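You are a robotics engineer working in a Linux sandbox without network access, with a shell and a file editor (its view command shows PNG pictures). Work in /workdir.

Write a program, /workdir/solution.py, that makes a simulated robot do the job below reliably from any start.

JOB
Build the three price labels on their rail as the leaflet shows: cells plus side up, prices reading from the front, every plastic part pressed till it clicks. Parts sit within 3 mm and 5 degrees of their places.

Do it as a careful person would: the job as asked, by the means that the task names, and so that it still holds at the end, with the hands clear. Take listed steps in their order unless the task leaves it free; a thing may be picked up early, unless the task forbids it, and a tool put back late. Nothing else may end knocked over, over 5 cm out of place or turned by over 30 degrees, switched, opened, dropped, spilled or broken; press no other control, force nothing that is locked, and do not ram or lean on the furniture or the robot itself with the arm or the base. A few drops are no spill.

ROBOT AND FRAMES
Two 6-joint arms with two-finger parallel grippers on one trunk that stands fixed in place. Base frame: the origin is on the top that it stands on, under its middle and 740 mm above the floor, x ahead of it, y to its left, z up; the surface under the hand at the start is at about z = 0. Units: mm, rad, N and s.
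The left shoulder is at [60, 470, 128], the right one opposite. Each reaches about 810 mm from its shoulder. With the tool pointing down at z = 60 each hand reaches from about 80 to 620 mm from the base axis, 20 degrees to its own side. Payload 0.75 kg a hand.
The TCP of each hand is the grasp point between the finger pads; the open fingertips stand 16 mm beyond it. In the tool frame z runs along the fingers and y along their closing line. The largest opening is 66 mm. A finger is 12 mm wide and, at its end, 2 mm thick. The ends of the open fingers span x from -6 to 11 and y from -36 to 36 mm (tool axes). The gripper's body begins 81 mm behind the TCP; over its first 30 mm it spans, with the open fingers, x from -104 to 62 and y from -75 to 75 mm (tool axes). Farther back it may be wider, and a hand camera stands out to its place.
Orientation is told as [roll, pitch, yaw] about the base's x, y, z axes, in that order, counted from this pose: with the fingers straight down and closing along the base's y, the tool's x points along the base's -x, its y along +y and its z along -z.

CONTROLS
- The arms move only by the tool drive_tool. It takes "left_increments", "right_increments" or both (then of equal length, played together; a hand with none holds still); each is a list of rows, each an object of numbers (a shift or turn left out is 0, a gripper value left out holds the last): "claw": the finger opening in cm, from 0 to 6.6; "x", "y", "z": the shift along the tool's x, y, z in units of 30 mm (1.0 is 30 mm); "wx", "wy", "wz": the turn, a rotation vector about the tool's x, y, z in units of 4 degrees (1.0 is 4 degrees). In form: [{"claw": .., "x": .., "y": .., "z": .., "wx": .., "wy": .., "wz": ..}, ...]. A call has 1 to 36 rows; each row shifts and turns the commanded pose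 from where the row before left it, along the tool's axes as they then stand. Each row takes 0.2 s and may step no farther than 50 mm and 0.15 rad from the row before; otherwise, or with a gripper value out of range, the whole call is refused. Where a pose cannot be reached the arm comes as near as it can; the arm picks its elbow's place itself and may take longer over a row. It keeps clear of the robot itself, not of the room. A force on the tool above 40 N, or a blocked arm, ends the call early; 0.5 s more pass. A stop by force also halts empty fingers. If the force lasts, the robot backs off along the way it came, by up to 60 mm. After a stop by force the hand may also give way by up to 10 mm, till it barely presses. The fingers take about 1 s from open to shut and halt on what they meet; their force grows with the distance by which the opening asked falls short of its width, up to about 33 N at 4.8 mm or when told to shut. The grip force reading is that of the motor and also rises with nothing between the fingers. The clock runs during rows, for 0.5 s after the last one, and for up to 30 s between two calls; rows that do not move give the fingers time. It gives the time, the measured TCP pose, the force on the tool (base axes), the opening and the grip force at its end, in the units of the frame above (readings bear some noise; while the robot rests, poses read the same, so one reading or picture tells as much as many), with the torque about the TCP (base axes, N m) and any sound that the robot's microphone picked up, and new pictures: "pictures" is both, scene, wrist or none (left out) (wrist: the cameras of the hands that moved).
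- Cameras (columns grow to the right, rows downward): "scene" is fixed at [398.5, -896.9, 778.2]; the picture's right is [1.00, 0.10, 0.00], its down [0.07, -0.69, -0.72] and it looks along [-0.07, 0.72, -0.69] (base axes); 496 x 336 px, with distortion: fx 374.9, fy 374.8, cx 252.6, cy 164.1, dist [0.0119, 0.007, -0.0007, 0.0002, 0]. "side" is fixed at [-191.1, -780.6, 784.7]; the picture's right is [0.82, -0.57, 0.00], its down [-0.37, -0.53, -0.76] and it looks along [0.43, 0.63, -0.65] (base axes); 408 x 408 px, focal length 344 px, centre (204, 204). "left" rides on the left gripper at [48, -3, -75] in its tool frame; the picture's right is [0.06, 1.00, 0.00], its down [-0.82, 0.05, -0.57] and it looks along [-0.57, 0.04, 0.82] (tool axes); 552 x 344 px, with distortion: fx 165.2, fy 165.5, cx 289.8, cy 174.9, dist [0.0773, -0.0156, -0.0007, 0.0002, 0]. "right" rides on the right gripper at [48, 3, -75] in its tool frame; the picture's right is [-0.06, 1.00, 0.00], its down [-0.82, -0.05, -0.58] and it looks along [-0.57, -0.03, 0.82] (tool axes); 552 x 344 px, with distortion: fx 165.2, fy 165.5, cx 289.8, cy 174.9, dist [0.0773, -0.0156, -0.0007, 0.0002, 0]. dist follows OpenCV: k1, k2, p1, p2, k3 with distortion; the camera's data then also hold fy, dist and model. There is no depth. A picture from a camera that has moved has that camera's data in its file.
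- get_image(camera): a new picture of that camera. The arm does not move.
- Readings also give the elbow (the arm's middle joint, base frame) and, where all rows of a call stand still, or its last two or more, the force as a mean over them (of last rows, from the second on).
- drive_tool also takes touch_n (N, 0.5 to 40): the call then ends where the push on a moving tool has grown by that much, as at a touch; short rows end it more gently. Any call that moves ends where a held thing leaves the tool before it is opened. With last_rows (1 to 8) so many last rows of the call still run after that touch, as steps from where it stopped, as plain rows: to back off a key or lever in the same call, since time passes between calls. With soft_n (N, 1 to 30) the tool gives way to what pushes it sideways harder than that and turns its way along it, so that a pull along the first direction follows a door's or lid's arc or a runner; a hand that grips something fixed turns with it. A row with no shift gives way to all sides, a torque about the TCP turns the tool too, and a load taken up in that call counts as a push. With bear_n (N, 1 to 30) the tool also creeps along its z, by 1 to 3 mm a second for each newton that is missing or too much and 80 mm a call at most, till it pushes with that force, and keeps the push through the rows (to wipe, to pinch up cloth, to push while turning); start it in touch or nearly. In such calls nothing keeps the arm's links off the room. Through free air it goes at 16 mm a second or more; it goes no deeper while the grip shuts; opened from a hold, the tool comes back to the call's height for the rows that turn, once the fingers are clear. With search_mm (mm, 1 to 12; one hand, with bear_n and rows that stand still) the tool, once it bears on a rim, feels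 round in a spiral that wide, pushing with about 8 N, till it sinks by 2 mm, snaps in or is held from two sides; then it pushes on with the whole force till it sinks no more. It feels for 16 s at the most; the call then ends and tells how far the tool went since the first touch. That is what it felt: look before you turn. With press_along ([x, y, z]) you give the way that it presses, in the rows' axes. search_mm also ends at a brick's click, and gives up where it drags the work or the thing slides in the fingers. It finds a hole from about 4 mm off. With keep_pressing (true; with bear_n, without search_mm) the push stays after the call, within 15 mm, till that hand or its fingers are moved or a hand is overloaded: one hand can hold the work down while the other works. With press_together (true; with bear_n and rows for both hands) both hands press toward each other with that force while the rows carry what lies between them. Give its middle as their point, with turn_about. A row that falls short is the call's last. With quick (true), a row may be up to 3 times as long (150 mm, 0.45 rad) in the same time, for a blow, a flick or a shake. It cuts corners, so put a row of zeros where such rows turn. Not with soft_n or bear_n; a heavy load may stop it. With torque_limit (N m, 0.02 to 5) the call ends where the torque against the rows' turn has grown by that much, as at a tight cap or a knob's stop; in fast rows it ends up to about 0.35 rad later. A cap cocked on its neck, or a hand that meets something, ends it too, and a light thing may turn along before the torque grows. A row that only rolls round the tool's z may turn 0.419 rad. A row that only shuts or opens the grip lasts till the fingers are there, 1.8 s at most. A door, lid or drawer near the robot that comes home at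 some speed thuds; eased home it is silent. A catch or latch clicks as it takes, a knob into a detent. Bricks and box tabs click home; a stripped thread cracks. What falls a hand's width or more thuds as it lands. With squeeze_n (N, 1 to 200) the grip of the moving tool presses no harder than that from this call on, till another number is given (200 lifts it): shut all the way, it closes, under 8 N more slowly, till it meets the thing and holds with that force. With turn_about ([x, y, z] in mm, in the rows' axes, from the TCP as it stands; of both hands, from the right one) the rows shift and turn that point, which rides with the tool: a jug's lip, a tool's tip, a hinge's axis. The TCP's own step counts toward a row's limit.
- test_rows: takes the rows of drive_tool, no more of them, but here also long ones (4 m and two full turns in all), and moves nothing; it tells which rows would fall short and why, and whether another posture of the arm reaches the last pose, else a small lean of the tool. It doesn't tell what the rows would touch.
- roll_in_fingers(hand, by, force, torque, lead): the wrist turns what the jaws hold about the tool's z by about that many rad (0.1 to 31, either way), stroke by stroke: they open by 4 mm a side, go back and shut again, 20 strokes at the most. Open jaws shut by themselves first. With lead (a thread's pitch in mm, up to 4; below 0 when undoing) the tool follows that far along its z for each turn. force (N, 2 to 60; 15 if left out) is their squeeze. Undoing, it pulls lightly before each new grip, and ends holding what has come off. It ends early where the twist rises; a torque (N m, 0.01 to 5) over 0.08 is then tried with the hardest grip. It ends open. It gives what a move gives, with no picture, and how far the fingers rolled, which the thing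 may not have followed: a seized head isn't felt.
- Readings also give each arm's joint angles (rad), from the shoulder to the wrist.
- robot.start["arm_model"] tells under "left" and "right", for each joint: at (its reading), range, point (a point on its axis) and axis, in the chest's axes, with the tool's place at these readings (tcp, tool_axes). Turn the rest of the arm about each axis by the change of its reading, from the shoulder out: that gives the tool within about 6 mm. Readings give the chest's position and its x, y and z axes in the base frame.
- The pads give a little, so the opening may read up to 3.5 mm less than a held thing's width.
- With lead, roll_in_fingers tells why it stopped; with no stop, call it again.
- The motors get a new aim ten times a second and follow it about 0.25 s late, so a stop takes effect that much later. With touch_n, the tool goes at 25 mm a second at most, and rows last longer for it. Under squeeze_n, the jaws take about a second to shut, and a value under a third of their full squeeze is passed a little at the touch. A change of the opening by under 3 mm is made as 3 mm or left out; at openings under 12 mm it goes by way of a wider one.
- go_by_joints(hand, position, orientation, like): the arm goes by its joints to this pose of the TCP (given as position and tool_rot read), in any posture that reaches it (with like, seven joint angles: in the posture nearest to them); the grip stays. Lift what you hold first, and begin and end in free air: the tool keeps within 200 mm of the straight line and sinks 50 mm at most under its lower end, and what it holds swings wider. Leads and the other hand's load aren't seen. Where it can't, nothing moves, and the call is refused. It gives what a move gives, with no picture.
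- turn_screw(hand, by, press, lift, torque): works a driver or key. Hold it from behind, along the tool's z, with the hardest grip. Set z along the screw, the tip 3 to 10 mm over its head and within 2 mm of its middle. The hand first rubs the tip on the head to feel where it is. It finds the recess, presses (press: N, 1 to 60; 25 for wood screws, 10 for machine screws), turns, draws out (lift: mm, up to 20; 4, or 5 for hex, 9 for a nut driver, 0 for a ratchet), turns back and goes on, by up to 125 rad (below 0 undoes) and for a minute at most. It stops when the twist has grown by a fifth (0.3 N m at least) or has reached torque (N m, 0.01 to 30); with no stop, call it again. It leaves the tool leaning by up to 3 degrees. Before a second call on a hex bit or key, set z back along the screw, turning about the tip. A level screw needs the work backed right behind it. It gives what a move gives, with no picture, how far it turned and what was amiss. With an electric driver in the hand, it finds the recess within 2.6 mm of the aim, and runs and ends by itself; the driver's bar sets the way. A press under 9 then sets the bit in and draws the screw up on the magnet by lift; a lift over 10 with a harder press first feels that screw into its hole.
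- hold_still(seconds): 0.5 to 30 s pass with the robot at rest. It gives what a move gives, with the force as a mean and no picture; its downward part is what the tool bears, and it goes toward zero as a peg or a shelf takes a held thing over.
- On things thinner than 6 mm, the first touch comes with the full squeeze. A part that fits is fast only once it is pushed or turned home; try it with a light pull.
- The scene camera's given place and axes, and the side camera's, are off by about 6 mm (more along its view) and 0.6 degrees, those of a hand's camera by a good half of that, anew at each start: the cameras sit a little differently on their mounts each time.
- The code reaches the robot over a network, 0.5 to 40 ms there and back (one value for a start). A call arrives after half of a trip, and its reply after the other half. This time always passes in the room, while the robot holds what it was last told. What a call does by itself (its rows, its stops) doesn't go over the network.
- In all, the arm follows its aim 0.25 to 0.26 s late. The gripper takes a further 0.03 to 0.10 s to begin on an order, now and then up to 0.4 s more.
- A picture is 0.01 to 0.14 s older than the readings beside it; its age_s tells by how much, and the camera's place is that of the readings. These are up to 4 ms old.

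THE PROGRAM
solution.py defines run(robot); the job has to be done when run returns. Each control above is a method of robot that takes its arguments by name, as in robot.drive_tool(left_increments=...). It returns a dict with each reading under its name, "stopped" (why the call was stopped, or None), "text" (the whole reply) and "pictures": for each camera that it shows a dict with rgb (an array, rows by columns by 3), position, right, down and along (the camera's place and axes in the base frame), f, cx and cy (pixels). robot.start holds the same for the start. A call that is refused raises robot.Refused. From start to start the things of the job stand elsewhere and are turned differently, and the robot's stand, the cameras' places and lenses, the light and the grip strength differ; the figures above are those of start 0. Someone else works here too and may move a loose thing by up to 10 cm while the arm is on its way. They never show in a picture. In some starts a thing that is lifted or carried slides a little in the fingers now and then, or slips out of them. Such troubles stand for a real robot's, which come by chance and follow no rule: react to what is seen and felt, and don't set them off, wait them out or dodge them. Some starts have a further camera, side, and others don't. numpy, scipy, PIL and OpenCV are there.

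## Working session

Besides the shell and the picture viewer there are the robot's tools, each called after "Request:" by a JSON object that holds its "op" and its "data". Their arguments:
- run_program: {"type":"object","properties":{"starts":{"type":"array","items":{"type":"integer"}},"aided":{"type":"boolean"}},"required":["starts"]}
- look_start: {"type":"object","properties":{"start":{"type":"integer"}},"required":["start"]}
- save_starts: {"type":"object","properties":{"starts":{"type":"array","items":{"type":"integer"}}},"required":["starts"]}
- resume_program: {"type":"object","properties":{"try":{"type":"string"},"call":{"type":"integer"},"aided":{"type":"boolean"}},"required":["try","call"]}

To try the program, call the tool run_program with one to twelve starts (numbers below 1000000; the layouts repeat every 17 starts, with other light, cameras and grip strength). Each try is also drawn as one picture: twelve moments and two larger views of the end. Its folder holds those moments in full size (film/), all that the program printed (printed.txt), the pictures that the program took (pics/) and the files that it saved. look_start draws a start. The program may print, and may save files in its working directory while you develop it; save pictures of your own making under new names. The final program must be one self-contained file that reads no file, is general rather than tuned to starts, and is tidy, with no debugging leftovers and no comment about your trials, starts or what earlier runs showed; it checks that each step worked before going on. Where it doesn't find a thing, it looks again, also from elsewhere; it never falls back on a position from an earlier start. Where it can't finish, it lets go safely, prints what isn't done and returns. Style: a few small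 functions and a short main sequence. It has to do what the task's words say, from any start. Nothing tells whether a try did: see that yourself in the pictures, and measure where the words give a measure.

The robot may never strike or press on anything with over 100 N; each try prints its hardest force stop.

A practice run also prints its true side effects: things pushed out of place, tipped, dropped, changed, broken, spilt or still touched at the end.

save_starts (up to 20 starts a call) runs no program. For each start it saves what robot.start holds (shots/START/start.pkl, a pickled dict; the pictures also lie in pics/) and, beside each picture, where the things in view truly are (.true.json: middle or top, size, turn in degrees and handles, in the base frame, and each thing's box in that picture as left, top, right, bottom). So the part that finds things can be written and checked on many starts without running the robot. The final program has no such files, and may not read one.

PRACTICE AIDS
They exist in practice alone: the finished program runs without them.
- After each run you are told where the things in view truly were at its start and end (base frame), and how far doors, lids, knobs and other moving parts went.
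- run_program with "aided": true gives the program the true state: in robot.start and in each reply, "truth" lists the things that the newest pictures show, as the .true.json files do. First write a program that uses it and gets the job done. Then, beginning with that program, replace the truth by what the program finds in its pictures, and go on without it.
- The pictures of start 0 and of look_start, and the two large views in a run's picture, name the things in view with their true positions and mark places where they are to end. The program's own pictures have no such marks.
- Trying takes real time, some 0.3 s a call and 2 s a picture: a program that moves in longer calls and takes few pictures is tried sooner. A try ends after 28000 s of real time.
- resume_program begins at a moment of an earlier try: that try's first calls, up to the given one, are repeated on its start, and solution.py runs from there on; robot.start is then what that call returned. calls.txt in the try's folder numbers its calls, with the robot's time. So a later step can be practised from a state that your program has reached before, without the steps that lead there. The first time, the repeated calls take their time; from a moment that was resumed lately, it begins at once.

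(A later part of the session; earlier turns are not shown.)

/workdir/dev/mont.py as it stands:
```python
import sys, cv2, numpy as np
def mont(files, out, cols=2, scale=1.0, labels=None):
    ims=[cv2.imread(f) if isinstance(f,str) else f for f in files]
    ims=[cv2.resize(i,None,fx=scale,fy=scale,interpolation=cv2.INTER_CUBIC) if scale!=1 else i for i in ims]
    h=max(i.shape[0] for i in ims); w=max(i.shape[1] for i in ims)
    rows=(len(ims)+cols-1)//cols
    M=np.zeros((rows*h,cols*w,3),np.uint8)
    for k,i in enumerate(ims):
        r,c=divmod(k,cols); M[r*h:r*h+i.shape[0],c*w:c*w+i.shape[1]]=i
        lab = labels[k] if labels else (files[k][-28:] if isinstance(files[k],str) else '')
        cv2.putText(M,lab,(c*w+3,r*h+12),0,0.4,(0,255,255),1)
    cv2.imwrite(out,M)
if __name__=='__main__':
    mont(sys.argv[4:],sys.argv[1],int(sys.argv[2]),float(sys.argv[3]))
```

Request:
{"op": "run_program", "data": {"starts": [116,124,129,132,134,135,150,143,147,142,999999,123456], "aided": false}}

```text
start 116: the program ran to its end; ended at 1370 s after 1157 calls; force stops 0; side effects: none; picture: runs/050_start116/film.png
truly, at the start (base frame, mm): coin cell middle [267.0, 203.0, 19.0], turned -95.0 degrees; coin cell middle [261.0, 148.0, 19.0], turned -70.0 degrees; coin cell middle [256.0, 92.0, 19.0], turned -70.0 degrees; coin cell middle [251.0, 36.0, 19.0], turned -45.0 degrees; coin cell middle [246.0, -20.0, 19.0], turned -45.0 degrees; coin cell middle [241.0, -75.0, 19.0], turned -20.0 degrees; blue label back middle [428.0, 297.0, 9.0], turned 59.0 degrees; blue price display middle [551.0, -375.0, 6.0], turned -144.0 degrees; pink label back middle [457.0, 165.0, 9.0], turned -163.0 degrees; pink price display middle [217.0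, -441.0, 6.0], turned 114.0 degrees; orange label back middle [247.0, 335.0, 9.0], turned 85.0 degrees; orange price display middle [345.0, -270.0, 6.0], turned 23.0 degrees; black end cap middle [130.0, 111.0, 9.0], turned -155.0 degrees; black end cap middle [427.0, -120.0, 9.0], turned 88.0 degrees; cell holder middle [254.0, 64.0, 8.0], turned -95.0 degrees; price rail leaflet middle [626.0, -34.0, 133.0], turned -89.0 degrees
truly, at the end (base frame, mm): coin cell middle [330.0, 107.0, 31.0], turned -97.0 degrees; coin cell middle [330.0, 73.0, 31.0], turned -71.0 degrees; coin cell middle [330.0, 7.0, 31.0], turned -71.0 degrees; coin cell middle [330.0, -26.0, 31.0], turned -45.0 degrees; coin cell middle [330.0, -93.0, 31.0], turned -45.0 degrees; coin cell middle [330.0, -126.0, 31.0], turned -20.0 degrees; blue label back middle [330.0, 90.0, 24.0], turned -90.0 degrees; blue price display middle [330.0, 90.0, 34.0], turned -90.0 degrees; pink label back middle [330.0, -10.0, 24.0], turned 90.0 degrees; pink price display middle [330.0, -10.0, 34.0], turned -90.0 degrees; orange label back middle [330.0, -110.0, 24.0], turned -90.0 degrees; orange price display middle [330.0, -110.0, 34.0], turned -90.0 degrees; black end cap middle [330.0, 159.0, 31.0], turned 90.0 degrees; black end cap middle [330.0, -179.0, 31.0], turned 90.0 degrees; purple spout cap middle [285.0, 535.0, 7.0], turned -90.0 degrees; green banded wipes roll middle [390.0, 535.0, 51.0], turned -90.0 degrees
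pink display: it is not held well
pink display: it is not as it was last seen

start 124: the program ran to its end; ended at 1381 s after 1154 calls; force stops 0; side effects: none; picture: runs/050_start124/film.png
truly, at the start (base frame, mm): coin cell middle [124.0, 162.0, 19.0], turned -88.0 degrees; coin cell middle [127.0, 106.0, 19.0], turned -63.0 degrees; coin cell middle [129.0, 50.0, 19.0], turned -63.0 degrees; coin cell middle [131.0, -6.0, 19.0], turned -38.0 degrees; coin cell middle [133.0, -62.0, 19.0], turned -38.0 degrees; coin cell middle [135.0, -117.0, 19.0], turned -13.0 degrees; blue label back middle [392.0, 220.0, 9.0], turned 82.0 degrees; blue price display middle [422.0, -281.0, 6.0], turned 27.0 degrees; pink label back middle [525.0, 371.0, 9.0], turned -64.0 degrees; pink price display middle [157.0, -294.0, 6.0], turned -129.0 degrees; orange label back middle [53.0, 268.0, 9.0], turned 48.0 degrees; orange price display middle [394.0, -31.0, 6.0], turned -179.0 degrees; black end cap middle [255.0, 270.0, 9.0], turned 82.0 degrees; black end cap middle [221.0, -385.0, 9.0], turned 160.0 degrees; cell holder middle [130.0, 22.0, 8.0], turned -88.0 degrees; price rail leaflet middle [570.0, 35.0, 133.0], turned -92.0 degrees
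truly, at the end (base frame, mm): coin cell middle [280.0, 156.0, 31.0], turned -111.0 degrees; coin cell middle [280.0, 123.0, 31.0], turned -85.0 degrees; coin cell middle [280.0, 56.0, 31.0], turned -59.0 degrees; coin cell middle [280.0, 23.0, 31.0], turned -105.0 degrees; coin cell middle [280.0, -43.0, 31.0], turned -13.0 degrees; coin cell middle [280.0, -76.0, 31.0], turned 10.0 degrees; blue label back middle [280.0, 140.0, 24.0], turned -90.0 degrees; blue price display middle [280.0, 140.0, 34.0], turned -90.0 degrees; pink label back middle [280.0, 40.0, 24.0], turned 90.0 degrees; pink price display middle [280.0, 40.0, 34.0], turned -90.0 degrees; orange label back middle [280.0, -60.0, 24.0], turned -90.0 degrees; orange price display middle [280.0, -60.0, 34.0], turned -90.0 degrees; black end cap middle [280.0, 209.0, 31.0], turned 90.0 degrees; black end cap middle [280.0, -129.0, 31.0], turned -90.0 degrees; green banded wipes roll middle [340.0, 585.0, 51.0], turned -90.0 degrees; white post middle [310.0, -690.0, 103.0], turned -90.0 degrees

start 129: the program ran to its end; ended at 1402 s after 1177 calls; force stops 0; side effects: none; picture: runs/050_start129/film.png
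truly, at the start (base frame, mm): coin cell middle [173.0, 38.0, 19.0], turned -72.0 degrees; coin cell middle [190.0, -15.0, 19.0], turned -47.0 degrees; coin cell middle [208.0, -68.0, 19.0], turned -47.0 degrees; coin cell middle [225.0, -122.0, 19.0], turned -22.0 degrees; coin cell middle [242.0, -175.0, 19.0], turned -22.0 degrees; coin cell middle [259.0, -228.0, 19.0], turned 3.0 degrees; blue label back middle [438.0, 112.0, 9.0], turned -78.0 degrees; blue price display middle [262.0, -459.0, 6.0], turned 43.0 degrees; pink label back middle [204.0, 310.0, 9.0], turned 26.0 degrees; pink price display middle [342.0, -332.0, 6.0], turned 165.0 degrees; orange label back middle [560.0, 250.0, 9.0], turned -120.0 degrees; orange price display middle [560.0, -344.0, 6.0], turned 84.0 degrees; black end cap middle [389.0, 307.0, 9.0], turned 104.0 degrees; black end cap middle [409.0, -18.0, 9.0], turned -36.0 degrees; cell holder middle [216.0, -95.0, 8.0], turned -72.0 degrees; price rail leaflet middle [608.0, -42.0, 133.0], turned -91.0 degrees
truly, at the end (base frame, mm): coin cell middle [330.0, 107.0, 31.0], turned -73.0 degrees; coin cell middle [330.0, 73.0, 31.0], turned -48.0 degrees; coin cell middle [330.0, 7.0, 31.0], turned -48.0 degrees; coin cell middle [330.0, -26.0, 31.0], turned -21.0 degrees; blue label back middle [330.0, 90.0, 24.0], turned 90.0 degrees; blue price display middle [330.0, 90.0, 34.0], turned -90.0 degrees; pink label back middle [330.0, -10.0, 24.0], turned -90.0 degrees; pink price display middle [330.0, -10.0, 34.0], turned -90.0 degrees; orange label back middle [330.0, -110.0, 24.0], turned 90.0 degrees; orange price display middle [330.0, -110.0, 34.0], turned -90.0 degrees; black end cap middle [330.0, 159.0, 31.0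], turned 90.0 degrees; black end cap middle [330.0, -179.0, 31.0], turned -90.0 degrees; purple spout cap middle [285.0, 535.0, 7.0], turned -90.0 degrees; green banded wipes roll middle [390.0, 535.0, 51.0], turned -90.0 degrees; yellow spout cap middle [285.0, 625.0, 7.0], turned -90.0 degrees; purple banded wipes roll middle [390.0, 625.0, 51.0], turned 50.0 degrees
end cap: it is not held well
end cap: it is not as it was last seen
end cap: it is not held well

start 132: the program ran to its end; ended at 1329 s after 1119 calls; force stops 0; side effects: none; picture: runs/050_start132/film.png
truly, at the start (base frame, mm): coin cell middle [126.0, 112.0, 19.0], turned -68.0 degrees; coin cell middle [147.0, 60.0, 19.0], turned -43.0 degrees; coin cell middle [167.0, 8.0, 19.0], turned -43.0 degrees; coin cell middle [188.0, -44.0, 19.0], turned -18.0 degrees; coin cell middle [209.0, -96.0, 19.0], turned -18.0 degrees; coin cell middle [230.0, -148.0, 19.0], turned 7.0 degrees; blue label back middle [456.0, 315.0, 9.0], turned 147.0 degrees; blue price display middle [328.0, -423.0, 6.0], turned 41.0 degrees; pink label back middle [134.0, 267.0, 9.0], turned -157.0 degrees; pink price display middle [232.0, -297.0, 6.0], turned 35.0 degrees; orange label back middle [464.0, 135.0, 9.0], turned -119.0 degrees; orange price display middle [452.0, -177.0, 6.0], turned -2.0 degrees; black end cap middle [67.0, 166.0, 9.0], turned -11.0 degrees; black end cap middle [568.0, -352.0, 9.0], turned 55.0 degrees; cell holder middle [178.0, -18.0, 8.0], turned -68.0 degrees; price rail leaflet middle [626.0, -6.0, 133.0], turned -91.0 degrees
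truly, at the end (base frame, mm): coin cell middle [330.0, 107.0, 31.0], turned -105.0 degrees; coin cell middle [330.0, 74.0, 31.0], turned -65.0 degrees; coin cell middle [330.0, 7.0, 31.0], turned -43.0 degrees; coin cell middle [330.0, -26.0, 31.0], turned -12.0 degrees; blue label back middle [330.0, 90.0, 24.0], turned 90.0 degrees; blue price display middle [330.0, 90.0, 34.0], turned -90.0 degrees; pink label back middle [330.0, -10.0, 24.0], turned 90.0 degrees; pink price display middle [330.0, -10.0, 34.0], turned -90.0 degrees; orange label back middle [330.0, -110.0, 24.0], turned -90.0 degrees; orange price display middle [330.0, -110.0, 34.0], turned -90.0 degrees; black end cap middle [330.0, 159.0, 31.0], turned -90.0 degrees; black end cap middle [330.0, -179.0, 31.0], turned -90.0 degrees; purple spout cap middle [285.0, 535.0, 7.0], turned -90.0 degrees; green banded wipes roll middle [390.0, 535.0, 51.0], turned -90.0 degrees; yellow spout cap middle [285.0, 625.0, 7.0], turned -90.0 degrees; purple banded wipes roll middle [390.0, 625.0, 51.0], turned 50.0 degrees
pink back: it is not as it was last seen

start 134: the program ran to its end; ended at 1485 s after 1242 calls; force stops 0; side effects: none; picture: runs/050_start134/film.png
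truly, at the start (base frame, mm): coin cell middle [190.0, 108.0, 19.0], turned -94.0 degrees; coin cell middle [185.0, 52.0, 19.0], turned -69.0 degrees; coin cell middle [181.0, -4.0, 19.0], turned -69.0 degrees; coin cell middle [177.0, -59.0, 19.0], turned -44.0 degrees; coin cell middle [173.0, -115.0, 19.0], turned -44.0 degrees; coin cell middle [169.0, -171.0, 19.0], turned -19.0 degrees; blue label back middle [320.0, 212.0, 9.0], turned -180.0 degrees; blue price display middle [439.0, -352.0, 6.0], turned 164.0 degrees; pink label back middle [439.0, 1.0, 9.0], turned -157.0 degrees; pink price display middle [239.0, -343.0, 6.0], turned 0.0 degrees; orange label back middle [471.0, 252.0, 9.0], turned -126.0 degrees; orange price display middle [423.0, -192.0, 6.0], turned -104.0 degrees; black end cap middle [66.0, 128.0, 9.0], turned -74.0 degrees; black end cap middle [105.0, -183.0, 9.0], turned -165.0 degrees; cell holder middle [179.0, -32.0, 8.0], turned -94.0 degrees; price rail leaflet middle [606.0, -110.0, 133.0], turned -91.0 degrees
truly, at the end (base frame, mm): coin cell middle [330.0, 57.0, 31.0], turned -96.0 degrees; coin cell middle [330.0, 23.0, 31.0], turned -70.0 degrees; coin cell middle [330.0, -44.0, 31.0], turned -70.0 degrees; coin cell middle [330.0, -76.0, 31.0], turned -45.0 degrees; coin cell middle [330.0, -144.0, 31.0], turned -44.0 degrees; coin cell middle [330.0, -176.0, 31.0], turned -19.0 degrees; blue label back middle [330.0, 40.0, 24.0], turned 90.0 degrees; blue price display middle [330.0, 40.0, 34.0], turned -90.0 degrees; pink label back middle [330.0, -60.0, 24.0], turned -90.0 degrees; pink price display middle [330.0, -60.0, 34.0], turned -90.0 degrees; orange label back middle [330.0, -160.0, 24.0], turned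 -90.0 degrees; orange price display middle [330.0, -160.0, 34.0], turned -90.0 degrees; black end cap middle [330.0, 109.0, 31.0], turned -90.0 degrees; black end cap middle [330.0, -229.0, 31.0], turned 90.0 degrees; purple spout cap middle [285.0, 485.0, 7.0], turned -90.0 degrees; green banded wipes roll middle [390.0, 485.0, 51.0], turned -90.0 degrees
orange display: it is not held well
orange display: it is not as it was last seen

start 135: the program ran to its end; ended at 1273 s after 1065 calls; force stops 0; side effects: none; picture: runs/050_start135/film.png
truly, at the start (base frame, mm): coin cell middle [233.0, 180.0, 19.0], turned -102.0 degrees; coin cell middle [221.0, 125.0, 19.0], turned -77.0 degrees; coin cell middle [209.0, 70.0, 19.0], turned -77.0 degrees; coin cell middle [197.0, 16.0, 19.0], turned -52.0 degrees; coin cell middle [184.0, -39.0, 19.0], turned -52.0 degrees; coin cell middle [172.0, -94.0, 19.0], turned -27.0 degrees; blue label back middle [367.0, 463.0, 9.0], turned 44.0 degrees; blue price display middle [434.0, -60.0, 6.0], turned -30.0 degrees; pink label back middle [453.0, 170.0, 9.0], turned 79.0 degrees; pink price display middle [277.0, -369.0, 6.0], turned -174.0 degrees; orange label back middle [381.0, 344.0, 9.0], turned 163.0 degrees; orange price display middle [496.0, -233.0, 6.0], turned 170.0 degrees; black end cap middle [210.0, 278.0, 9.0], turned -23.0 degrees; black end cap middle [71.0, -86.0, 9.0], turned 133.0 degrees; cell holder middle [203.0, 43.0, 8.0], turned -102.0 degrees; price rail leaflet middle [612.0, 94.0, 133.0], turned -93.0 degrees
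truly, at the end (base frame, mm): coin cell middle [330.0, 157.0, 31.0], turned -103.0 degrees; coin cell middle [330.0, 123.0, 31.0], turned -77.0 degrees; coin cell middle [330.0, 57.0, 31.0], turned -79.0 degrees; coin cell middle [330.0, 23.0, 31.0], turned -58.0 degrees; coin cell middle [330.0, -43.0, 31.0], turned -54.0 degrees; coin cell middle [330.0, -76.0, 31.0], turned -28.0 degrees; blue label back middle [330.0, 140.0, 24.0], turned -90.0 degrees; blue price display middle [330.0, 140.0, 34.0], turned -90.0 degrees; pink label back middle [330.0, 40.0, 24.0], turned -90.0 degrees; pink price display middle [330.0, 40.0, 34.0], turned -90.0 degrees; orange label back middle [330.0, -60.0, 24.0], turned 90.0 degrees; orange price display middle [330.0, -60.0, 34.0], turned -90.0 degrees; black end cap middle [330.0, 209.0, 31.0], turned -90.0 degrees; black end cap middle [330.0, -129.0, 31.0], turned -90.0 degrees; purple spout cap middle [285.0, 585.0, 7.0], turned -90.0 degrees; green banded wipes roll middle [390.0, 585.0, 51.0], turned -90.0 degrees

start 150: the program ran to its end; ended at 1349 s after 1131 calls; force stops 0; side effects: none; picture: runs/050_start150/film.png
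truly, at the start (base frame, mm): coin cell middle [267.0, 203.0, 19.0], turned -95.0 degrees; coin cell middle [261.0, 148.0, 19.0], turned -70.0 degrees; coin cell middle [256.0, 92.0, 19.0], turned -70.0 degrees; coin cell middle [251.0, 36.0, 19.0], turned -45.0 degrees; coin cell middle [246.0, -20.0, 19.0], turned -45.0 degrees; coin cell middle [241.0, -75.0, 19.0], turned -20.0 degrees; blue label back middle [428.0, 297.0, 9.0], turned 59.0 degrees; blue price display middle [551.0, -375.0, 6.0], turned -144.0 degrees; pink label back middle [457.0, 165.0, 9.0], turned -163.0 degrees; pink price display middle [217.0, -441.0, 6.0], turned 114.0 degrees; orange label back middle [247.0, 335.0, 9.0], turned 85.0 degrees; orange price display middle [345.0, -270.0, 6.0], turned 23.0 degrees; black end cap middle [130.0, 111.0, 9.0], turned -155.0 degrees; black end cap middle [427.0, -120.0, 9.0], turned 88.0 degrees; cell holder middle [254.0, 64.0, 8.0], turned -95.0 degrees; price rail leaflet middle [626.0, -34.0, 133.0], turned -89.0 degrees
truly, at the end (base frame, mm): coin cell middle [330.0, 106.0, 31.0], turned -97.0 degrees; coin cell middle [330.0, 73.0, 31.0], turned -71.0 degrees; coin cell middle [330.0, 7.0, 31.0], turned -71.0 degrees; coin cell middle [330.0, -26.0, 31.0], turned -45.0 degrees; blue label back middle [330.0, 90.0, 24.0], turned -90.0 degrees; blue price display middle [330.0, 90.0, 34.0], turned -90.0 degrees; pink label back middle [330.0, -10.0, 24.0], turned 90.0 degrees; pink price display middle [330.0, -10.0, 34.0], turned -90.0 degrees; orange label back middle [330.0, -110.0, 24.0], turned -90.0 degrees; orange price display middle [330.0, -110.0, 34.0], turned -90.0 degrees; black end cap middle [330.0, 159.0, 31.0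], turned 90.0 degrees; black end cap middle [330.0, -179.0, 31.0], turned 90.0 degrees; purple spout cap middle [285.0, 535.0, 7.0], turned -90.0 degrees; green banded wipes roll middle [390.0, 535.0, 51.0], turned -90.0 degrees; yellow spout cap middle [285.0, 625.0, 7.0], turned -90.0 degrees; purple banded wipes roll middle [390.0, 625.0, 51.0], turned 50.0 degrees

start 143: the program ran to its end; ended at 1587 s after 1352 calls; force stops 0; side effects: none; picture: runs/050_start143/film.png
truly, at the start (base frame, mm): coin cell middle [178.0, 41.0, 19.0], turned -83.0 degrees; coin cell middle [185.0, -14.0, 19.0], turned -58.0 degrees; coin cell middle [193.0, -70.0, 19.0], turned -58.0 degrees; coin cell middle [200.0, -126.0, 19.0], turned -33.0 degrees; coin cell middle [207.0, -181.0, 19.0], turned -33.0 degrees; coin cell middle [214.0, -237.0, 19.0], turned -8.0 degrees; blue label back middle [375.0, 305.0, 9.0], turned -139.0 degrees; blue price display middle [444.0, -323.0, 6.0], turned 168.0 degrees; pink label back middle [248.0, 163.0, 9.0], turned -176.0 degrees; pink price display middle [326.0, -402.0, 6.0], turned -119.0 degrees; orange label back middle [225.0, 298.0, 9.0], turned -171.0 degrees; orange price display middle [180.0, -578.0, 6.0], turned -150.0 degrees; black end cap middle [527.0, 227.0, 9.0], turned 143.0 degrees; black end cap middle [223.0, -391.0, 9.0], turned 173.0 degrees; price rail leaflet middle [520.0, -46.0, 133.0], turned -94.0 degrees; cell holder middle [196.0, -98.0, 8.0], turned -83.0 degrees
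truly, at the end (base frame, mm): coin cell middle [330.0, 7.0, 31.0], turned -79.0 degrees; coin cell middle [330.0, -26.0, 31.0], turned -57.0 degrees; coin cell middle [330.0, -93.0, 31.0], turned -58.0 degrees; coin cell middle [330.0, -126.0, 31.0], turned -34.0 degrees; coin cell middle [330.0, -193.0, 31.0], turned -33.0 degrees; coin cell middle [330.0, -226.0, 31.0], turned -9.0 degrees; blue label back middle [330.0, -10.0, 24.0], turned -90.0 degrees; blue price display middle [330.0, -10.0, 34.0], turned -90.0 degrees; pink label back middle [330.0, -110.0, 24.0], turned 90.0 degrees; pink price display middle [330.0, -110.0, 34.0], turned -90.0 degrees; orange label back middle [330.0, -210.0, 24.0], turned 90.0 degrees; orange price display middle [330.0, -210.0, 34.0], turned -90.0 degrees; black end cap middle [330.0, 59.0, 31.0], turned 90.0 degrees; black end cap middle [330.0, -279.0, 31.0], turned 90.0 degrees; purple spout cap middle [285.0, 435.0, 7.0], turned -90.0 degrees; green banded wipes roll middle [390.0, 435.0, 51.0], turned -90.0 degrees
pink back: it is not as it was last seen
pink back: it is not as it was last seen
cell: it is not held well

start 147: the program ran to its end; ended at 1506 s after 1266 calls; force stops 0; side effects: none; picture: runs/050_start147/film.png
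truly, at the start (base frame, mm): coin cell middle [125.0, 24.0, 19.0], turned -78.0 degrees; coin cell middle [137.0, -31.0, 19.0], turned -53.0 degrees; coin cell middle [148.0, -86.0, 19.0], turned -53.0 degrees; coin cell middle [159.0, -141.0, 19.0], turned -28.0 degrees; coin cell middle [171.0, -195.0, 19.0], turned -28.0 degrees; coin cell middle [182.0, -250.0, 19.0], turned -3.0 degrees; blue label back middle [299.0, 148.0, 9.0], turned 178.0 degrees; blue price display middle [146.0, -631.0, 6.0], turned 159.0 degrees; pink label back middle [416.0, 42.0, 9.0], turned 78.0 degrees; pink price display middle [418.0, -279.0, 6.0], turned 66.0 degrees; orange label back middle [354.0, 239.0, 9.0], turned -152.0 degrees; orange price display middle [264.0, -479.0, 6.0], turned 97.0 degrees; black end cap middle [37.0, 84.0, 9.0], turned 63.0 degrees; black end cap middle [360.0, -405.0, 9.0], turned -94.0 degrees; cell holder middle [154.0, -113.0, 8.0], turned -78.0 degrees; price rail leaflet middle [577.0, -177.0, 133.0], turned -90.0 degrees
truly, at the end (base frame, mm): coin cell middle [280.0, -44.0, 31.0], turned -33.0 degrees; coin cell middle [280.0, -77.0, 31.0], turned -53.0 degrees; coin cell middle [280.0, -143.0, 31.0], turned -55.0 degrees; coin cell middle [280.0, -177.0, 31.0], turned -29.0 degrees; coin cell middle [280.0, -243.0, 31.0], turned -29.0 degrees; coin cell middle [280.0, -276.0, 31.0], turned -3.0 degrees; blue label back middle [280.0, -60.0, 24.0], turned 90.0 degrees; blue price display middle [280.0, -60.0, 34.0], turned -90.0 degrees; pink label back middle [280.0, -160.0, 24.0], turned 90.0 degrees; pink price display middle [280.0, -160.0, 34.0], turned -90.0 degrees; orange label back middle [280.0, -260.0, 24.0],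 turned 90.0 degrees; orange price display middle [280.0, -260.0, 34.0], turned -90.0 degrees; black end cap middle [280.0, 9.0, 31.0], turned 90.0 degrees; black end cap middle [280.0, -329.0, 31.0], turned -90.0 degrees; purple banded wipes roll middle [340.0, 475.0, 51.0], turned 50.0 degrees; green banded wipes roll middle [340.0, 385.0, 51.0], turned -90.0 degrees
orange back: it is not as it was last seen

start 142: the program ran to its end; ended at 1548 s after 1310 calls; force stops 0; side effects: none; picture: runs/050_start142/film.png
truly, at the start (base frame, mm): coin cell middle [265.0, 78.0, 19.0], turned -91.0 degrees; coin cell middle [263.0, 22.0, 19.0], turned -66.0 degrees; coin cell middle [262.0, -34.0, 19.0], turned -66.0 degrees; coin cell middle [260.0, -90.0, 19.0], turned -41.0 degrees; coin cell middle [259.0, -146.0, 19.0], turned -41.0 degrees; coin cell middle [257.0, -202.0, 19.0], turned -16.0 degrees; blue label back middle [230.0, 319.0, 9.0], turned 33.0 degrees; blue price display middle [313.0, -280.0, 6.0], turned 9.0 degrees; pink label back middle [539.0, 383.0, 9.0], turned 18.0 degrees; pink price display middle [231.0, -420.0, 6.0], turned -114.0 degrees; orange label back middle [364.0, 335.0, 9.0], turned 64.0 degrees; orange price display middle [442.0, 31.0, 6.0], turned -88.0 degrees; black end cap middle [184.0, 467.0, 9.0], turned 172.0 degrees; black end cap middle [76.0, -80.0, 9.0], turned -175.0 degrees; cell holder middle [261.0, -62.0, 8.0], turned -91.0 degrees; green banded wipes roll middle [390.0, 585.0, 51.0], turned -90.0 degrees
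truly, at the end (base frame, mm): coin cell middle [330.0, 156.0, 31.0], turned -104.0 degrees; coin cell middle [330.0, 123.0, 31.0], turned -66.0 degrees; coin cell middle [330.0, 56.0, 31.0], turned -67.0 degrees; coin cell middle [330.0, 23.0, 31.0], turned -37.0 degrees; coin cell middle [330.0, -43.0, 31.0], turned -41.0 degrees; coin cell middle [330.0, -76.0, 31.0], turned -15.0 degrees; blue label back middle [330.0, 140.0, 24.0], turned -90.0 degrees; blue price display middle [330.0, 140.0, 34.0], turned -90.0 degrees; pink label back middle [330.0, 40.0, 24.0], turned -90.0 degrees; pink price display middle [330.0, 40.0, 34.0], turned -90.0 degrees; orange label back middle [330.0, -60.0, 24.0], turned -90.0 degrees; orange price display middle [330.0, -60.0, 34.0], turned -90.0 degrees; black end cap middle [330.0, 209.0, 31.0], turned 90.0 degrees; black end cap middle [330.0, -129.0, 31.0], turned -90.0 degrees; purple spout cap middle [285.0, 585.0, 7.0], turned -90.0 degrees; green banded wipes roll middle [390.0, 585.0, 51.0], turned -90.0 degrees
pink display: it is not as it was last seen
end cap: it is not as it was last seen

start 999999: the program ran to its end; ended at 1428 s after 1209 calls; force stops 0; side effects: none; picture: runs/050_start999999/film.png
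truly, at the start (base frame, mm): coin cell middle [250.0, -12.0, 19.0], turned -88.0 degrees; coin cell middle [252.0, -68.0, 19.0], turned -63.0 degrees; coin cell middle [254.0, -124.0, 19.0], turned -63.0 degrees; coin cell middle [256.0, -180.0, 19.0], turned -38.0 degrees; coin cell middle [258.0, -236.0, 19.0], turned -38.0 degrees; coin cell middle [259.0, -292.0, 19.0], turned -13.0 degrees; blue label back middle [201.0, 85.0, 9.0], turned -125.0 degrees; blue price display middle [434.0, -499.0, 6.0], turned 25.0 degrees; pink label back middle [314.0, 106.0, 9.0], turned -60.0 degrees; pink price display middle [124.0, -317.0, 6.0], turned 133.0 degrees; orange label back middle [364.0, 248.0, 9.0], turned -16.0 degrees; orange price display middle [427.0, -188.0, 6.0], turned -116.0 degrees; black end cap middle [422.0, -67.0, 9.0], turned -67.0 degrees; black end cap middle [264.0, -445.0, 9.0], turned 60.0 degrees; purple banded wipes roll middle [390.0, 475.0, 51.0], turned 50.0 degrees; green banded wipes roll middle [390.0, 385.0, 51.0], turned -90.0 degrees
truly, at the end (base frame, mm): coin cell middle [330.0, -43.0, 31.0], turned -87.0 degrees; coin cell middle [330.0, -76.0, 31.0], turned -62.0 degrees; coin cell middle [330.0, -143.0, 31.0], turned -62.0 degrees; coin cell middle [330.0, -176.0, 31.0], turned -37.0 degrees; coin cell middle [330.0, -243.0, 31.0], turned -37.0 degrees; coin cell middle [330.0, -276.0, 31.0], turned -13.0 degrees; blue label back middle [330.0, -60.0, 24.0], turned -90.0 degrees; blue price display middle [330.0, -60.0, 34.0], turned -90.0 degrees; pink label back middle [330.0, -160.0, 24.0], turned -90.0 degrees; pink price display middle [330.0, -160.0, 34.0], turned -90.0 degrees; orange label back middle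 [330.0, -260.0, 24.0], turned 90.0 degrees; orange price display middle [330.0, -260.0, 34.0], turned -90.0 degrees; black end cap middle [330.0, 9.0, 31.0], turned -90.0 degrees; black end cap middle [330.0, -329.0, 31.0], turned 90.0 degrees; yellow spout cap middle [285.0, 475.0, 7.0], turned -90.0 degrees; purple banded wipes roll middle [390.0, 475.0, 51.0], turned 50.0 degrees

start 123456: the program ran to its end; ended at 1277 s after 1081 calls; force stops 0; side effects: none; picture: runs/050_start123456/film.png
truly, at the start (base frame, mm): coin cell middle [125.0, -101.0, 19.0], turned -79.0 degrees; coin cell middle [136.0, -156.0, 19.0], turned -54.0 degrees; coin cell middle [147.0, -211.0, 19.0], turned -54.0 degrees; coin cell middle [158.0, -266.0, 19.0], turned -29.0 degrees; coin cell middle [169.0, -321.0, 19.0], turned -29.0 degrees; coin cell middle [180.0, -376.0, 19.0], turned -4.0 degrees; blue label back middle [201.0, 203.0, 9.0], turned -55.0 degrees; blue price display middle [368.0, -348.0, 6.0], turned 103.0 degrees; pink label back middle [312.0, 135.0, 9.0], turned 96.0 degrees; pink price display middle [236.0, -508.0, 6.0], turned -105.0 degrees; orange label back middle [122.0, 28.0, 9.0], turned 92.0 degrees; orange price display middle [468.0, -468.0, 6.0], turned -128.0 degrees; black end cap middle [379.0, -105.0, 9.0], turned -77.0 degrees; black end cap middle [380.0, -226.0, 9.0], turned 38.0 degrees; purple banded wipes roll middle [340.0, 475.0, 51.0], turned 50.0 degrees; green banded wipes roll middle [340.0, 385.0, 51.0], turned -90.0 degrees
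truly, at the end (base frame, mm): coin cell middle [280.0, -43.0, 31.0], turned -33.0 degrees; coin cell middle [280.0, -76.0, 31.0], turned -32.0 degrees; coin cell middle [280.0, -143.0, 31.0], turned -54.0 degrees; coin cell middle [280.0, -176.0, 31.0], turned -29.0 degrees; coin cell middle [280.0, -243.0, 31.0], turned 15.0 degrees; coin cell middle [280.0, -276.0, 31.0], turned 34.0 degrees; blue label back middle [280.0, -60.0, 24.0], turned -90.0 degrees; blue price display middle [280.0, -60.0, 34.0], turned -90.0 degrees; pink label back middle [280.0, -160.0, 24.0], turned 90.0 degrees; pink price display middle [280.0, -160.0, 34.0], turned -90.0 degrees; orange label back middle [280.0, -260.0, 24.0], turned 90.0 degrees; orange price display middle [280.0, -260.0, 34.0], turned -90.0 degrees; black end cap middle [280.0, 9.0, 31.0], turned -90.0 degrees; black end cap middle [280.0, -329.0, 31.0], turned 90.0 degrees; purple banded wipes roll middle [340.0, 475.0, 51.0], turned 50.0 degrees; green banded wipes roll middle [340.0, 385.0, 51.0], turned -90.0 degrees
```

```bash
cd /workdir; for s in 129 132 150 134 143 116; do echo == $s; ls runs/050_start$s/pics | grep png | sort -n | awk -F_ '$1>100' | tr '\n' ' ' | sed 's/.png//g;s/_left/L/g;s/_right/R/g'; echo; done; grep -il "thud\|left the tool" runs/050_*/calls.txt; sed -n '200,215p' runs/050_start129/calls.txt; cat runs/050_start129/printed.txt; cat runs/050_*/calls.txt | cut -d' ' -f4- | sort | uniq -c | sort -rn | head
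```

```text
== 129
110L 112L 127L 133L 135L 159L 168L 170L 187L 191L 198L 223L 232L 234L 253L 259L 263L 294L 303L 305L 320L 324L 326L 350L 373L 375L 383L 385L 398L 402L 416L 448L 475L 478L 489R 491R 507R 511R 513R 539R 564R 566R 574R 576R 591R 595R 598R 621R 650R 652R 660R 662R 677R 681R 684R 713R 735R 737R 745R 747R 760R 764R 777R 806R 837R 839R 847R 849R 862R 866R 874R 897R 905R 907R 921R 925R 927R 953R 961R 964R 979R 984R 986R 1008R 1019L 1021L 1033L 1037L 1040L 1073L 1084R 1086R 1100R 1139R 1148R 1150R 1163R 1175R 1177R 1211R 1215R 1218R 1239R 
== 132
109L 112L 135L 140L 143L 179L 188L 197L 199L 217L 223L 227L 255L 264L 266L 292L 296L 298L 325L 333L 335L 350L 355L 362L 391L 415L 417L 425L 427L 440L 444L 447L 484L 506L 508L 516L 518L 533L 537L 541L 567L 591L 593L 604R 606R 618R 622R 625R 674R 701R 703R 711R 714R 735R 739R 742R 775R 799R 801R 809R 811R 824R 828R 832R 858R 881R 883R 891R 893R 906R 910R 915R 944R 952R 954R 969R 973R 978R 1000R 1010R 1012R 1027R 1031R 1041R 1065R 1076L 1078L 1090L 1094L 1098L 1121L 1132R 1134R 1146R 1151R 1156R 1180R 
== 150
108L 111L 130L 135L 138L 164L 173L 175L 191L 197L 199L 226L 235L 237L 251L 256L 260L 292L 300L 302L 314L 318L 322L 348L 379L 381L 389L 391L 405L 409L 412L 444L 468L 470L 478L 480L 494L 498L 502L 530L 554L 556L 568R 570R 585R 589R 594R 621R 652R 655R 663R 665R 678R 682R 684R 715R 751R 753R 761R 763R 777R 781R 785R 810R 833R 835R 843R 845R 863R 867R 870R 894R 904R 906R 926R 961R 963R 977R 981R 985R 1006R 1014R 1016R 1028R 1033R 1036R 1060R 1071L 1073L 1097L 1101L 1103L 1134L 1146R 1148R 1160R 1164R 1166R 1191R 
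== 134
108L 111L 127L 132L 136L 166L 180R 182R 199R 205R 208R 236R 248L 250L 264L 308R 310R 327R 332R 336R 359R 371L 373L 389L 393L 396L 423L 449L 451L 460L 462L 476L 481L 483L 512L 533L 535L 546R 548R 573R 577R 580R 615R 637R 639R 647R 650R 662R 666R 668R 694R 722R 724R 732R 734R 768R 772R 775R 801R 822R 824R 832R 834R 849R 853R 856R 880R 900R 902R 910R 912R 926R 930R 936R 972R 981R 983R 996R 1000R 1003R 1033R 1041R 1043R 1057R 1068R 1077R 1079R 1095R 1099R 1102R 1123R 1135L 1137L 1149L 1153L 1158L 1193L 1204R 1206R 1217R 1250R 1252R 1275R 1279R 1281R 1303R 
== 143
108L 111L 126L 131L 134L 162L 170L 175L 180L 184L 189L 193L 197L 202L 209R 214R 218R 222R 227R 231R 235R 245R 257L 259L 273L 279L 288L 319L 327L 330L 345L 385R 388R 405R 410R 413R 439R 450L 452L 475L 514L 517L 530L 534L 537L 576L 600L 603L 614R 616R 638R 642R 644R 679R 704R 706R 714R 716R 729R 733R 739R 764R 788R 790R 798R 800R 830R 834R 836R 857R 884R 886R 894R 896R 911R 915R 917R 942R 966R 968R 976R 978R 990R 994R 1002R 1030R 1049R 1051R 1059R 1062R 1078R 1082R 1088R 1111R 1120R 1122R 1134R 1138R 1151R 1171R 1180R 1182R 1196R 1226R 1228R 1251R 1255R 1258R 1283R 1294L 1296L 1321L 1325L 1328L 1352L 1363R 1365R 1379R 1383R 1386R 1414R 
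== 116
108L 111L 127L 133L 135L 172L 181L 183L 201L 207L 217L 243L 252L 254L 268L 274L 277L 306L 314L 316L 333L 338L 340L 373L 396L 398L 406L 408L 424L 428L 430L 467L 487L 489L 497L 499L 524L 528L 533L 557L 583L 586L 597R 599R 618R 622R 626R 661R 684R 686R 694R 696R 712R 717R 721R 752R 777R 779R 787R 789R 803R 807R 811R 835R 861R 863R 871R 873R 890R 894R 896R 917R 926R 928R 942R 953R 961R 963R 975R 1006R 1008R 1022R 1026R 1029R 1049R 1057R 1059R 1072R 1076R 1078R 1105R 1117L 1119L 1129L 1133L 1136L 1157L 1169R 1171R 1186R 1190R 1195R 1218R 
200 236.8 s drive_tool
201 239.4 s drive_tool
202 240.2 s drive_tool
203 242.3 s drive_tool
204 243.9 s drive_tool
205 244.8 s drive_tool
206 245.7 s drive_tool
207 246.7 s drive_tool
208 247.6 s drive_tool
209 248.5 s drive_tool
210 249.4 s drive_tool
211 250.4 s drive_tool
212 251.3 s drive_tool
213 252.2 s drive_tool
214 253.2 s drive_tool
215 254.1 s drive_tool
end cap: it is not held well
end cap: it is not as it was last seen
end cap: it is not held well
  11974 drive_tool
   1550 test_rows
    739 go_by_joints
```

```bash
cd /workdir && R=runs/050_start; python dev/mont.py v/a.png 4 0.85 ${R}129/pics/{839,1084,1086,1100,1139,1148,1150,1163,1175,1177,1211,1239}_right.png ${R}132/pics/883_right.png ${R}150/pics/835_right.png ${R}134/pics/{1041,1043,1057,1068,1077,1079}_right.png ${R}143/pics/{1120,1122,1134,1138}_right.png
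```

```text
(no output)
```

View /workdir/v/a.png

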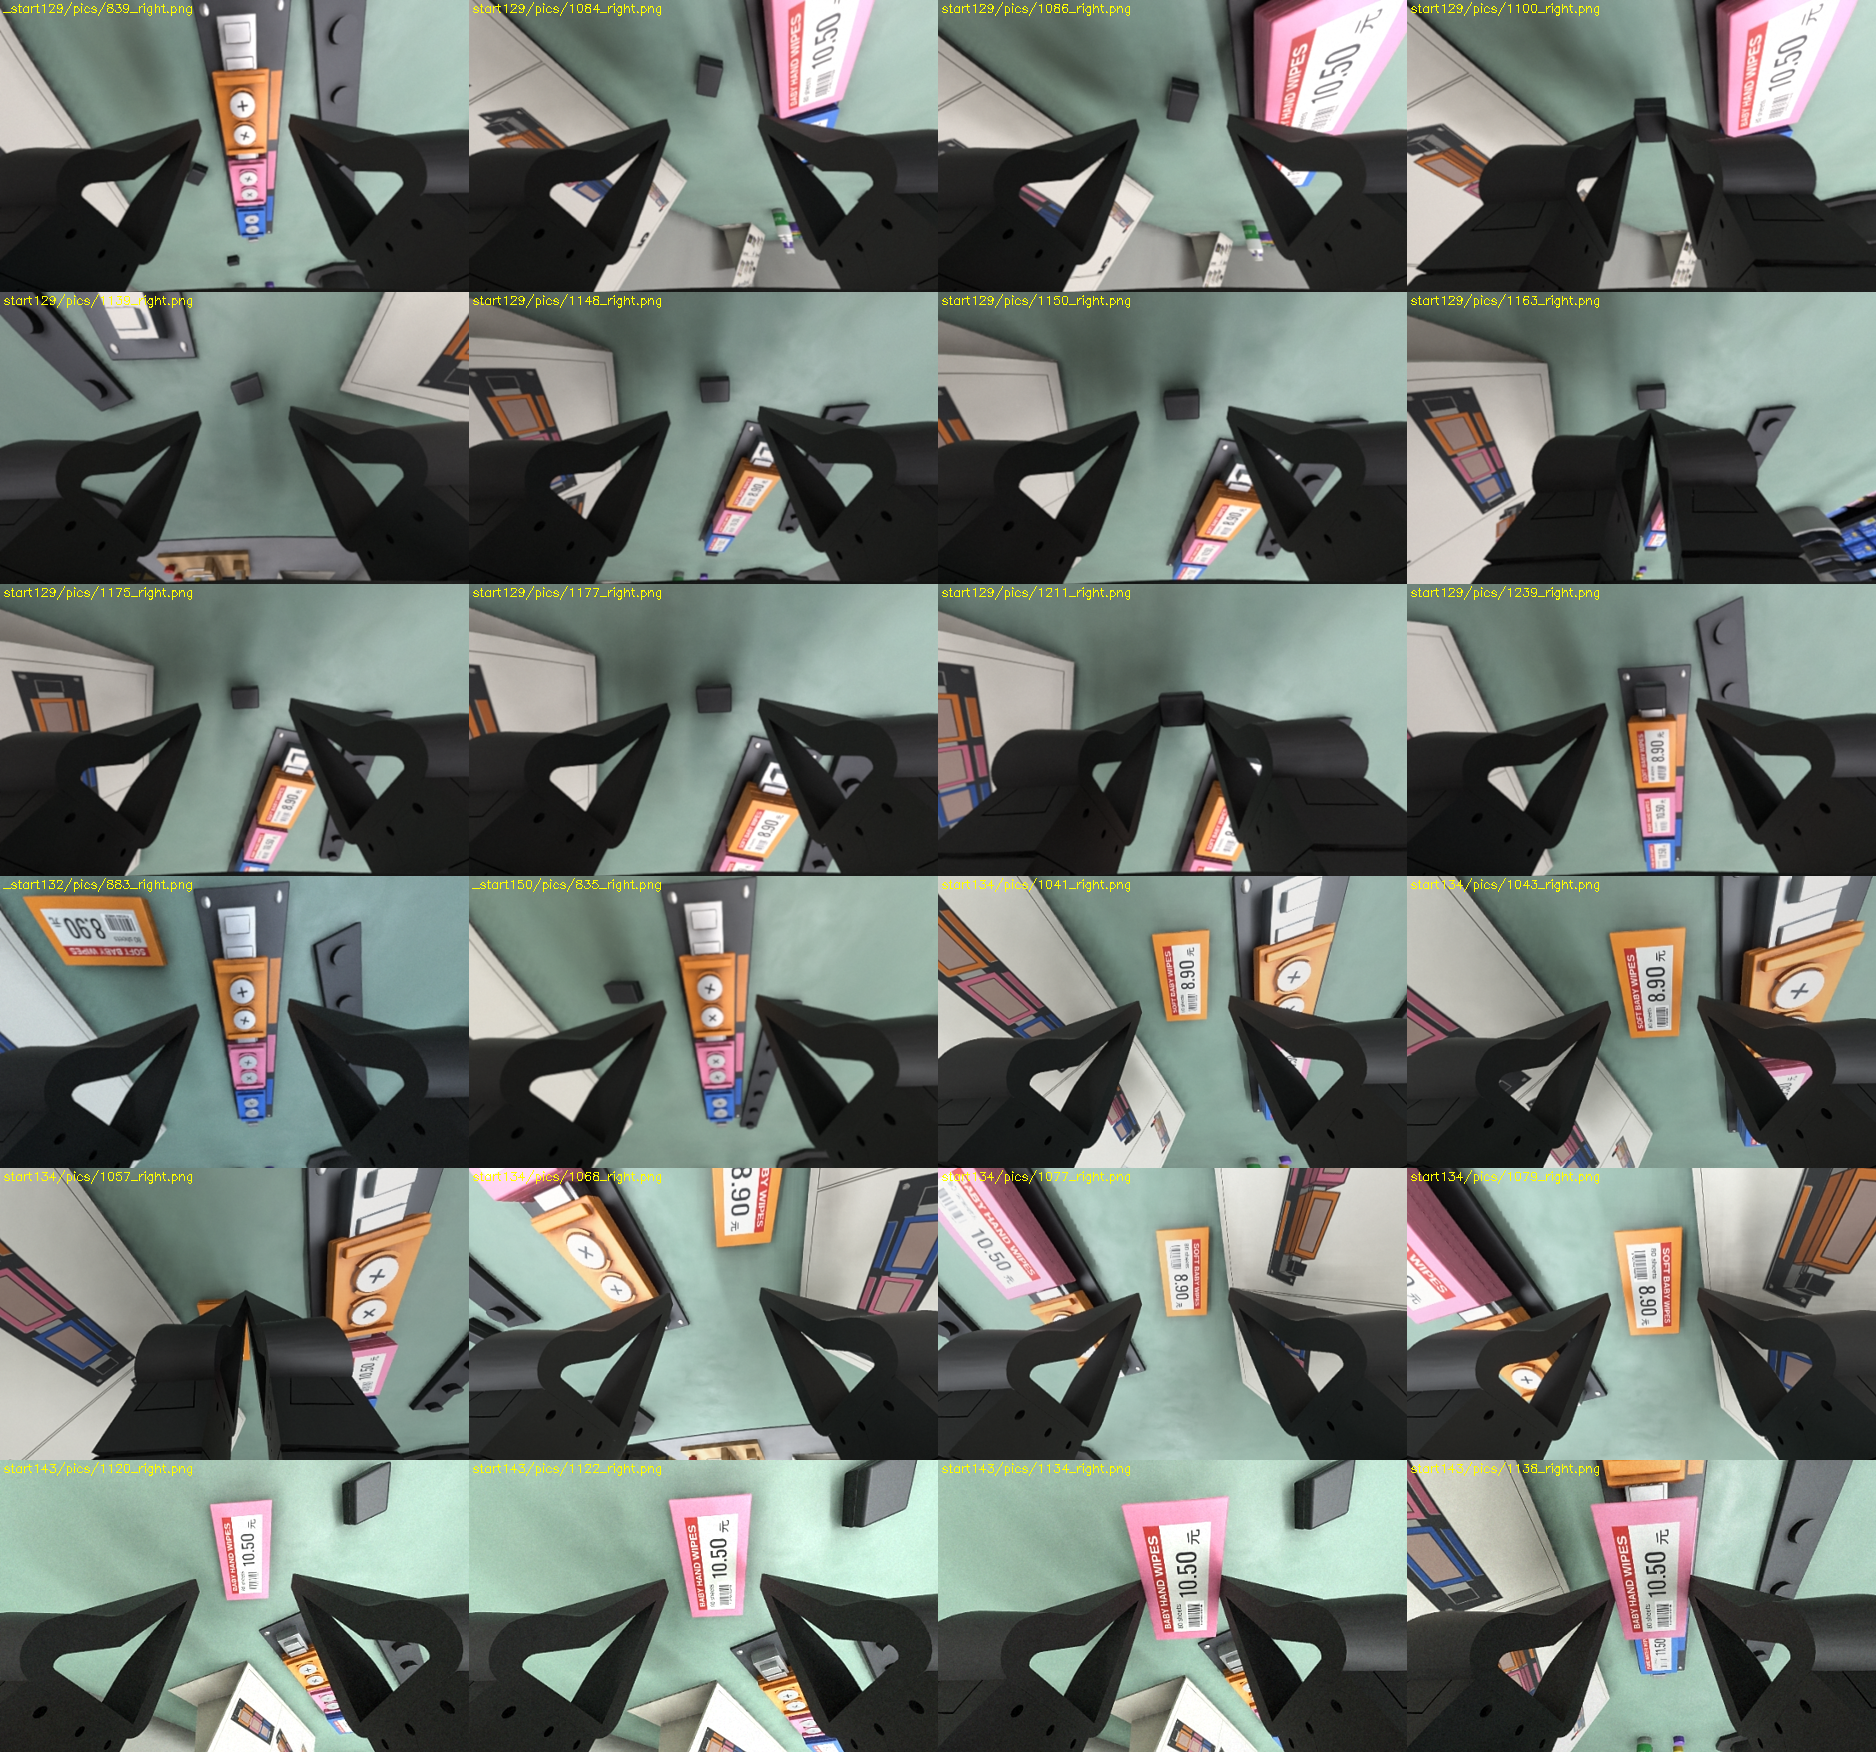

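```bash
cd /workdir && R=runs/050_start; python dev/mont.py v/a.png 4 0.85 ${R}143/pics/{450,452,475,514,517,530}_left.png ${R}116/pics/{926,928,942,953,961,975}_right.png; cmp solution.py dev/sol_049.py && cmp solution.py runs/050_start123456/solution.py && echo same; grep -n "open(\|pickle\|import \|dbg\|truth" solution.py; grep -n "#" solution.py | cut -c1-150
```

```text
same
10:from collections import namedtuple
11:from contextlib import suppress
12:from itertools import product
14:import cv2
15:import numpy as np
16:from numpy.linalg import inv, norm
17:from scipy import ndimage
18:from scipy.optimize import least_squares
19:from scipy.spatial.transform import Rotation
22:# ---------------------------------------------------------------- poses
71:# ---------------------------------------------------------------- shapes
73:# Points on a thing's edges, the edges' directions there, and the boxes that hide what is behind them.
75:# grip: the fingertips' height over the part's foot; yaws: the turns to try when fitting it to a patch
76:# of its colour; turns: those that leave it alike; skews: the ways to take it off its middle or askew.
149:# ---------------------------------------------------------------- seeing
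151:# share, count: the edge points that found an edge; snug: how closely; info: the pose's inverse covariance.
153:# A tint is log(red / green) + i log(blue / green), counted from the table's. A hue is its angle round grey.
388:# ---------------------------------------------------------------- the arms
393:# What weight and friction take from each joint's aim (rad): a fixed part, and a part per mm of reach.
396:LEARNING = np.array([0.1, 0.25, 0.2, 0.1, 0.15, 0.1])  # the share of a joint's miss that its next aim makes up for
397:STIFFNESS = np.array([43, 265, 227, 50, 40, 10]) * 1e3  # N mm / rad
398:BEARING = 0.013  # the shoulder's aim leads by this much at most while it feels its way down
399:LEVER = np.array([1, 1, 1, 200, 200, 200])  # weighs turns against shifts
687:# ---------------------------------------------------------------- the table
689:# Where the left hand looks from (base frame: position, rotation vector); the right one mirrors it.
694:# Points of the hand that must keep clear of things, and those that must keep clear of the robot.
700:RESTS = (0, 16)  # a cell lies on the table or on its holder
701:ASTRAY = 160  # how far from its last place a part is looked for
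726:    # ---- looking
812:    # ---- planning
914:    # ---- moving
937:# ---------------------------------------------------------------- the job
```

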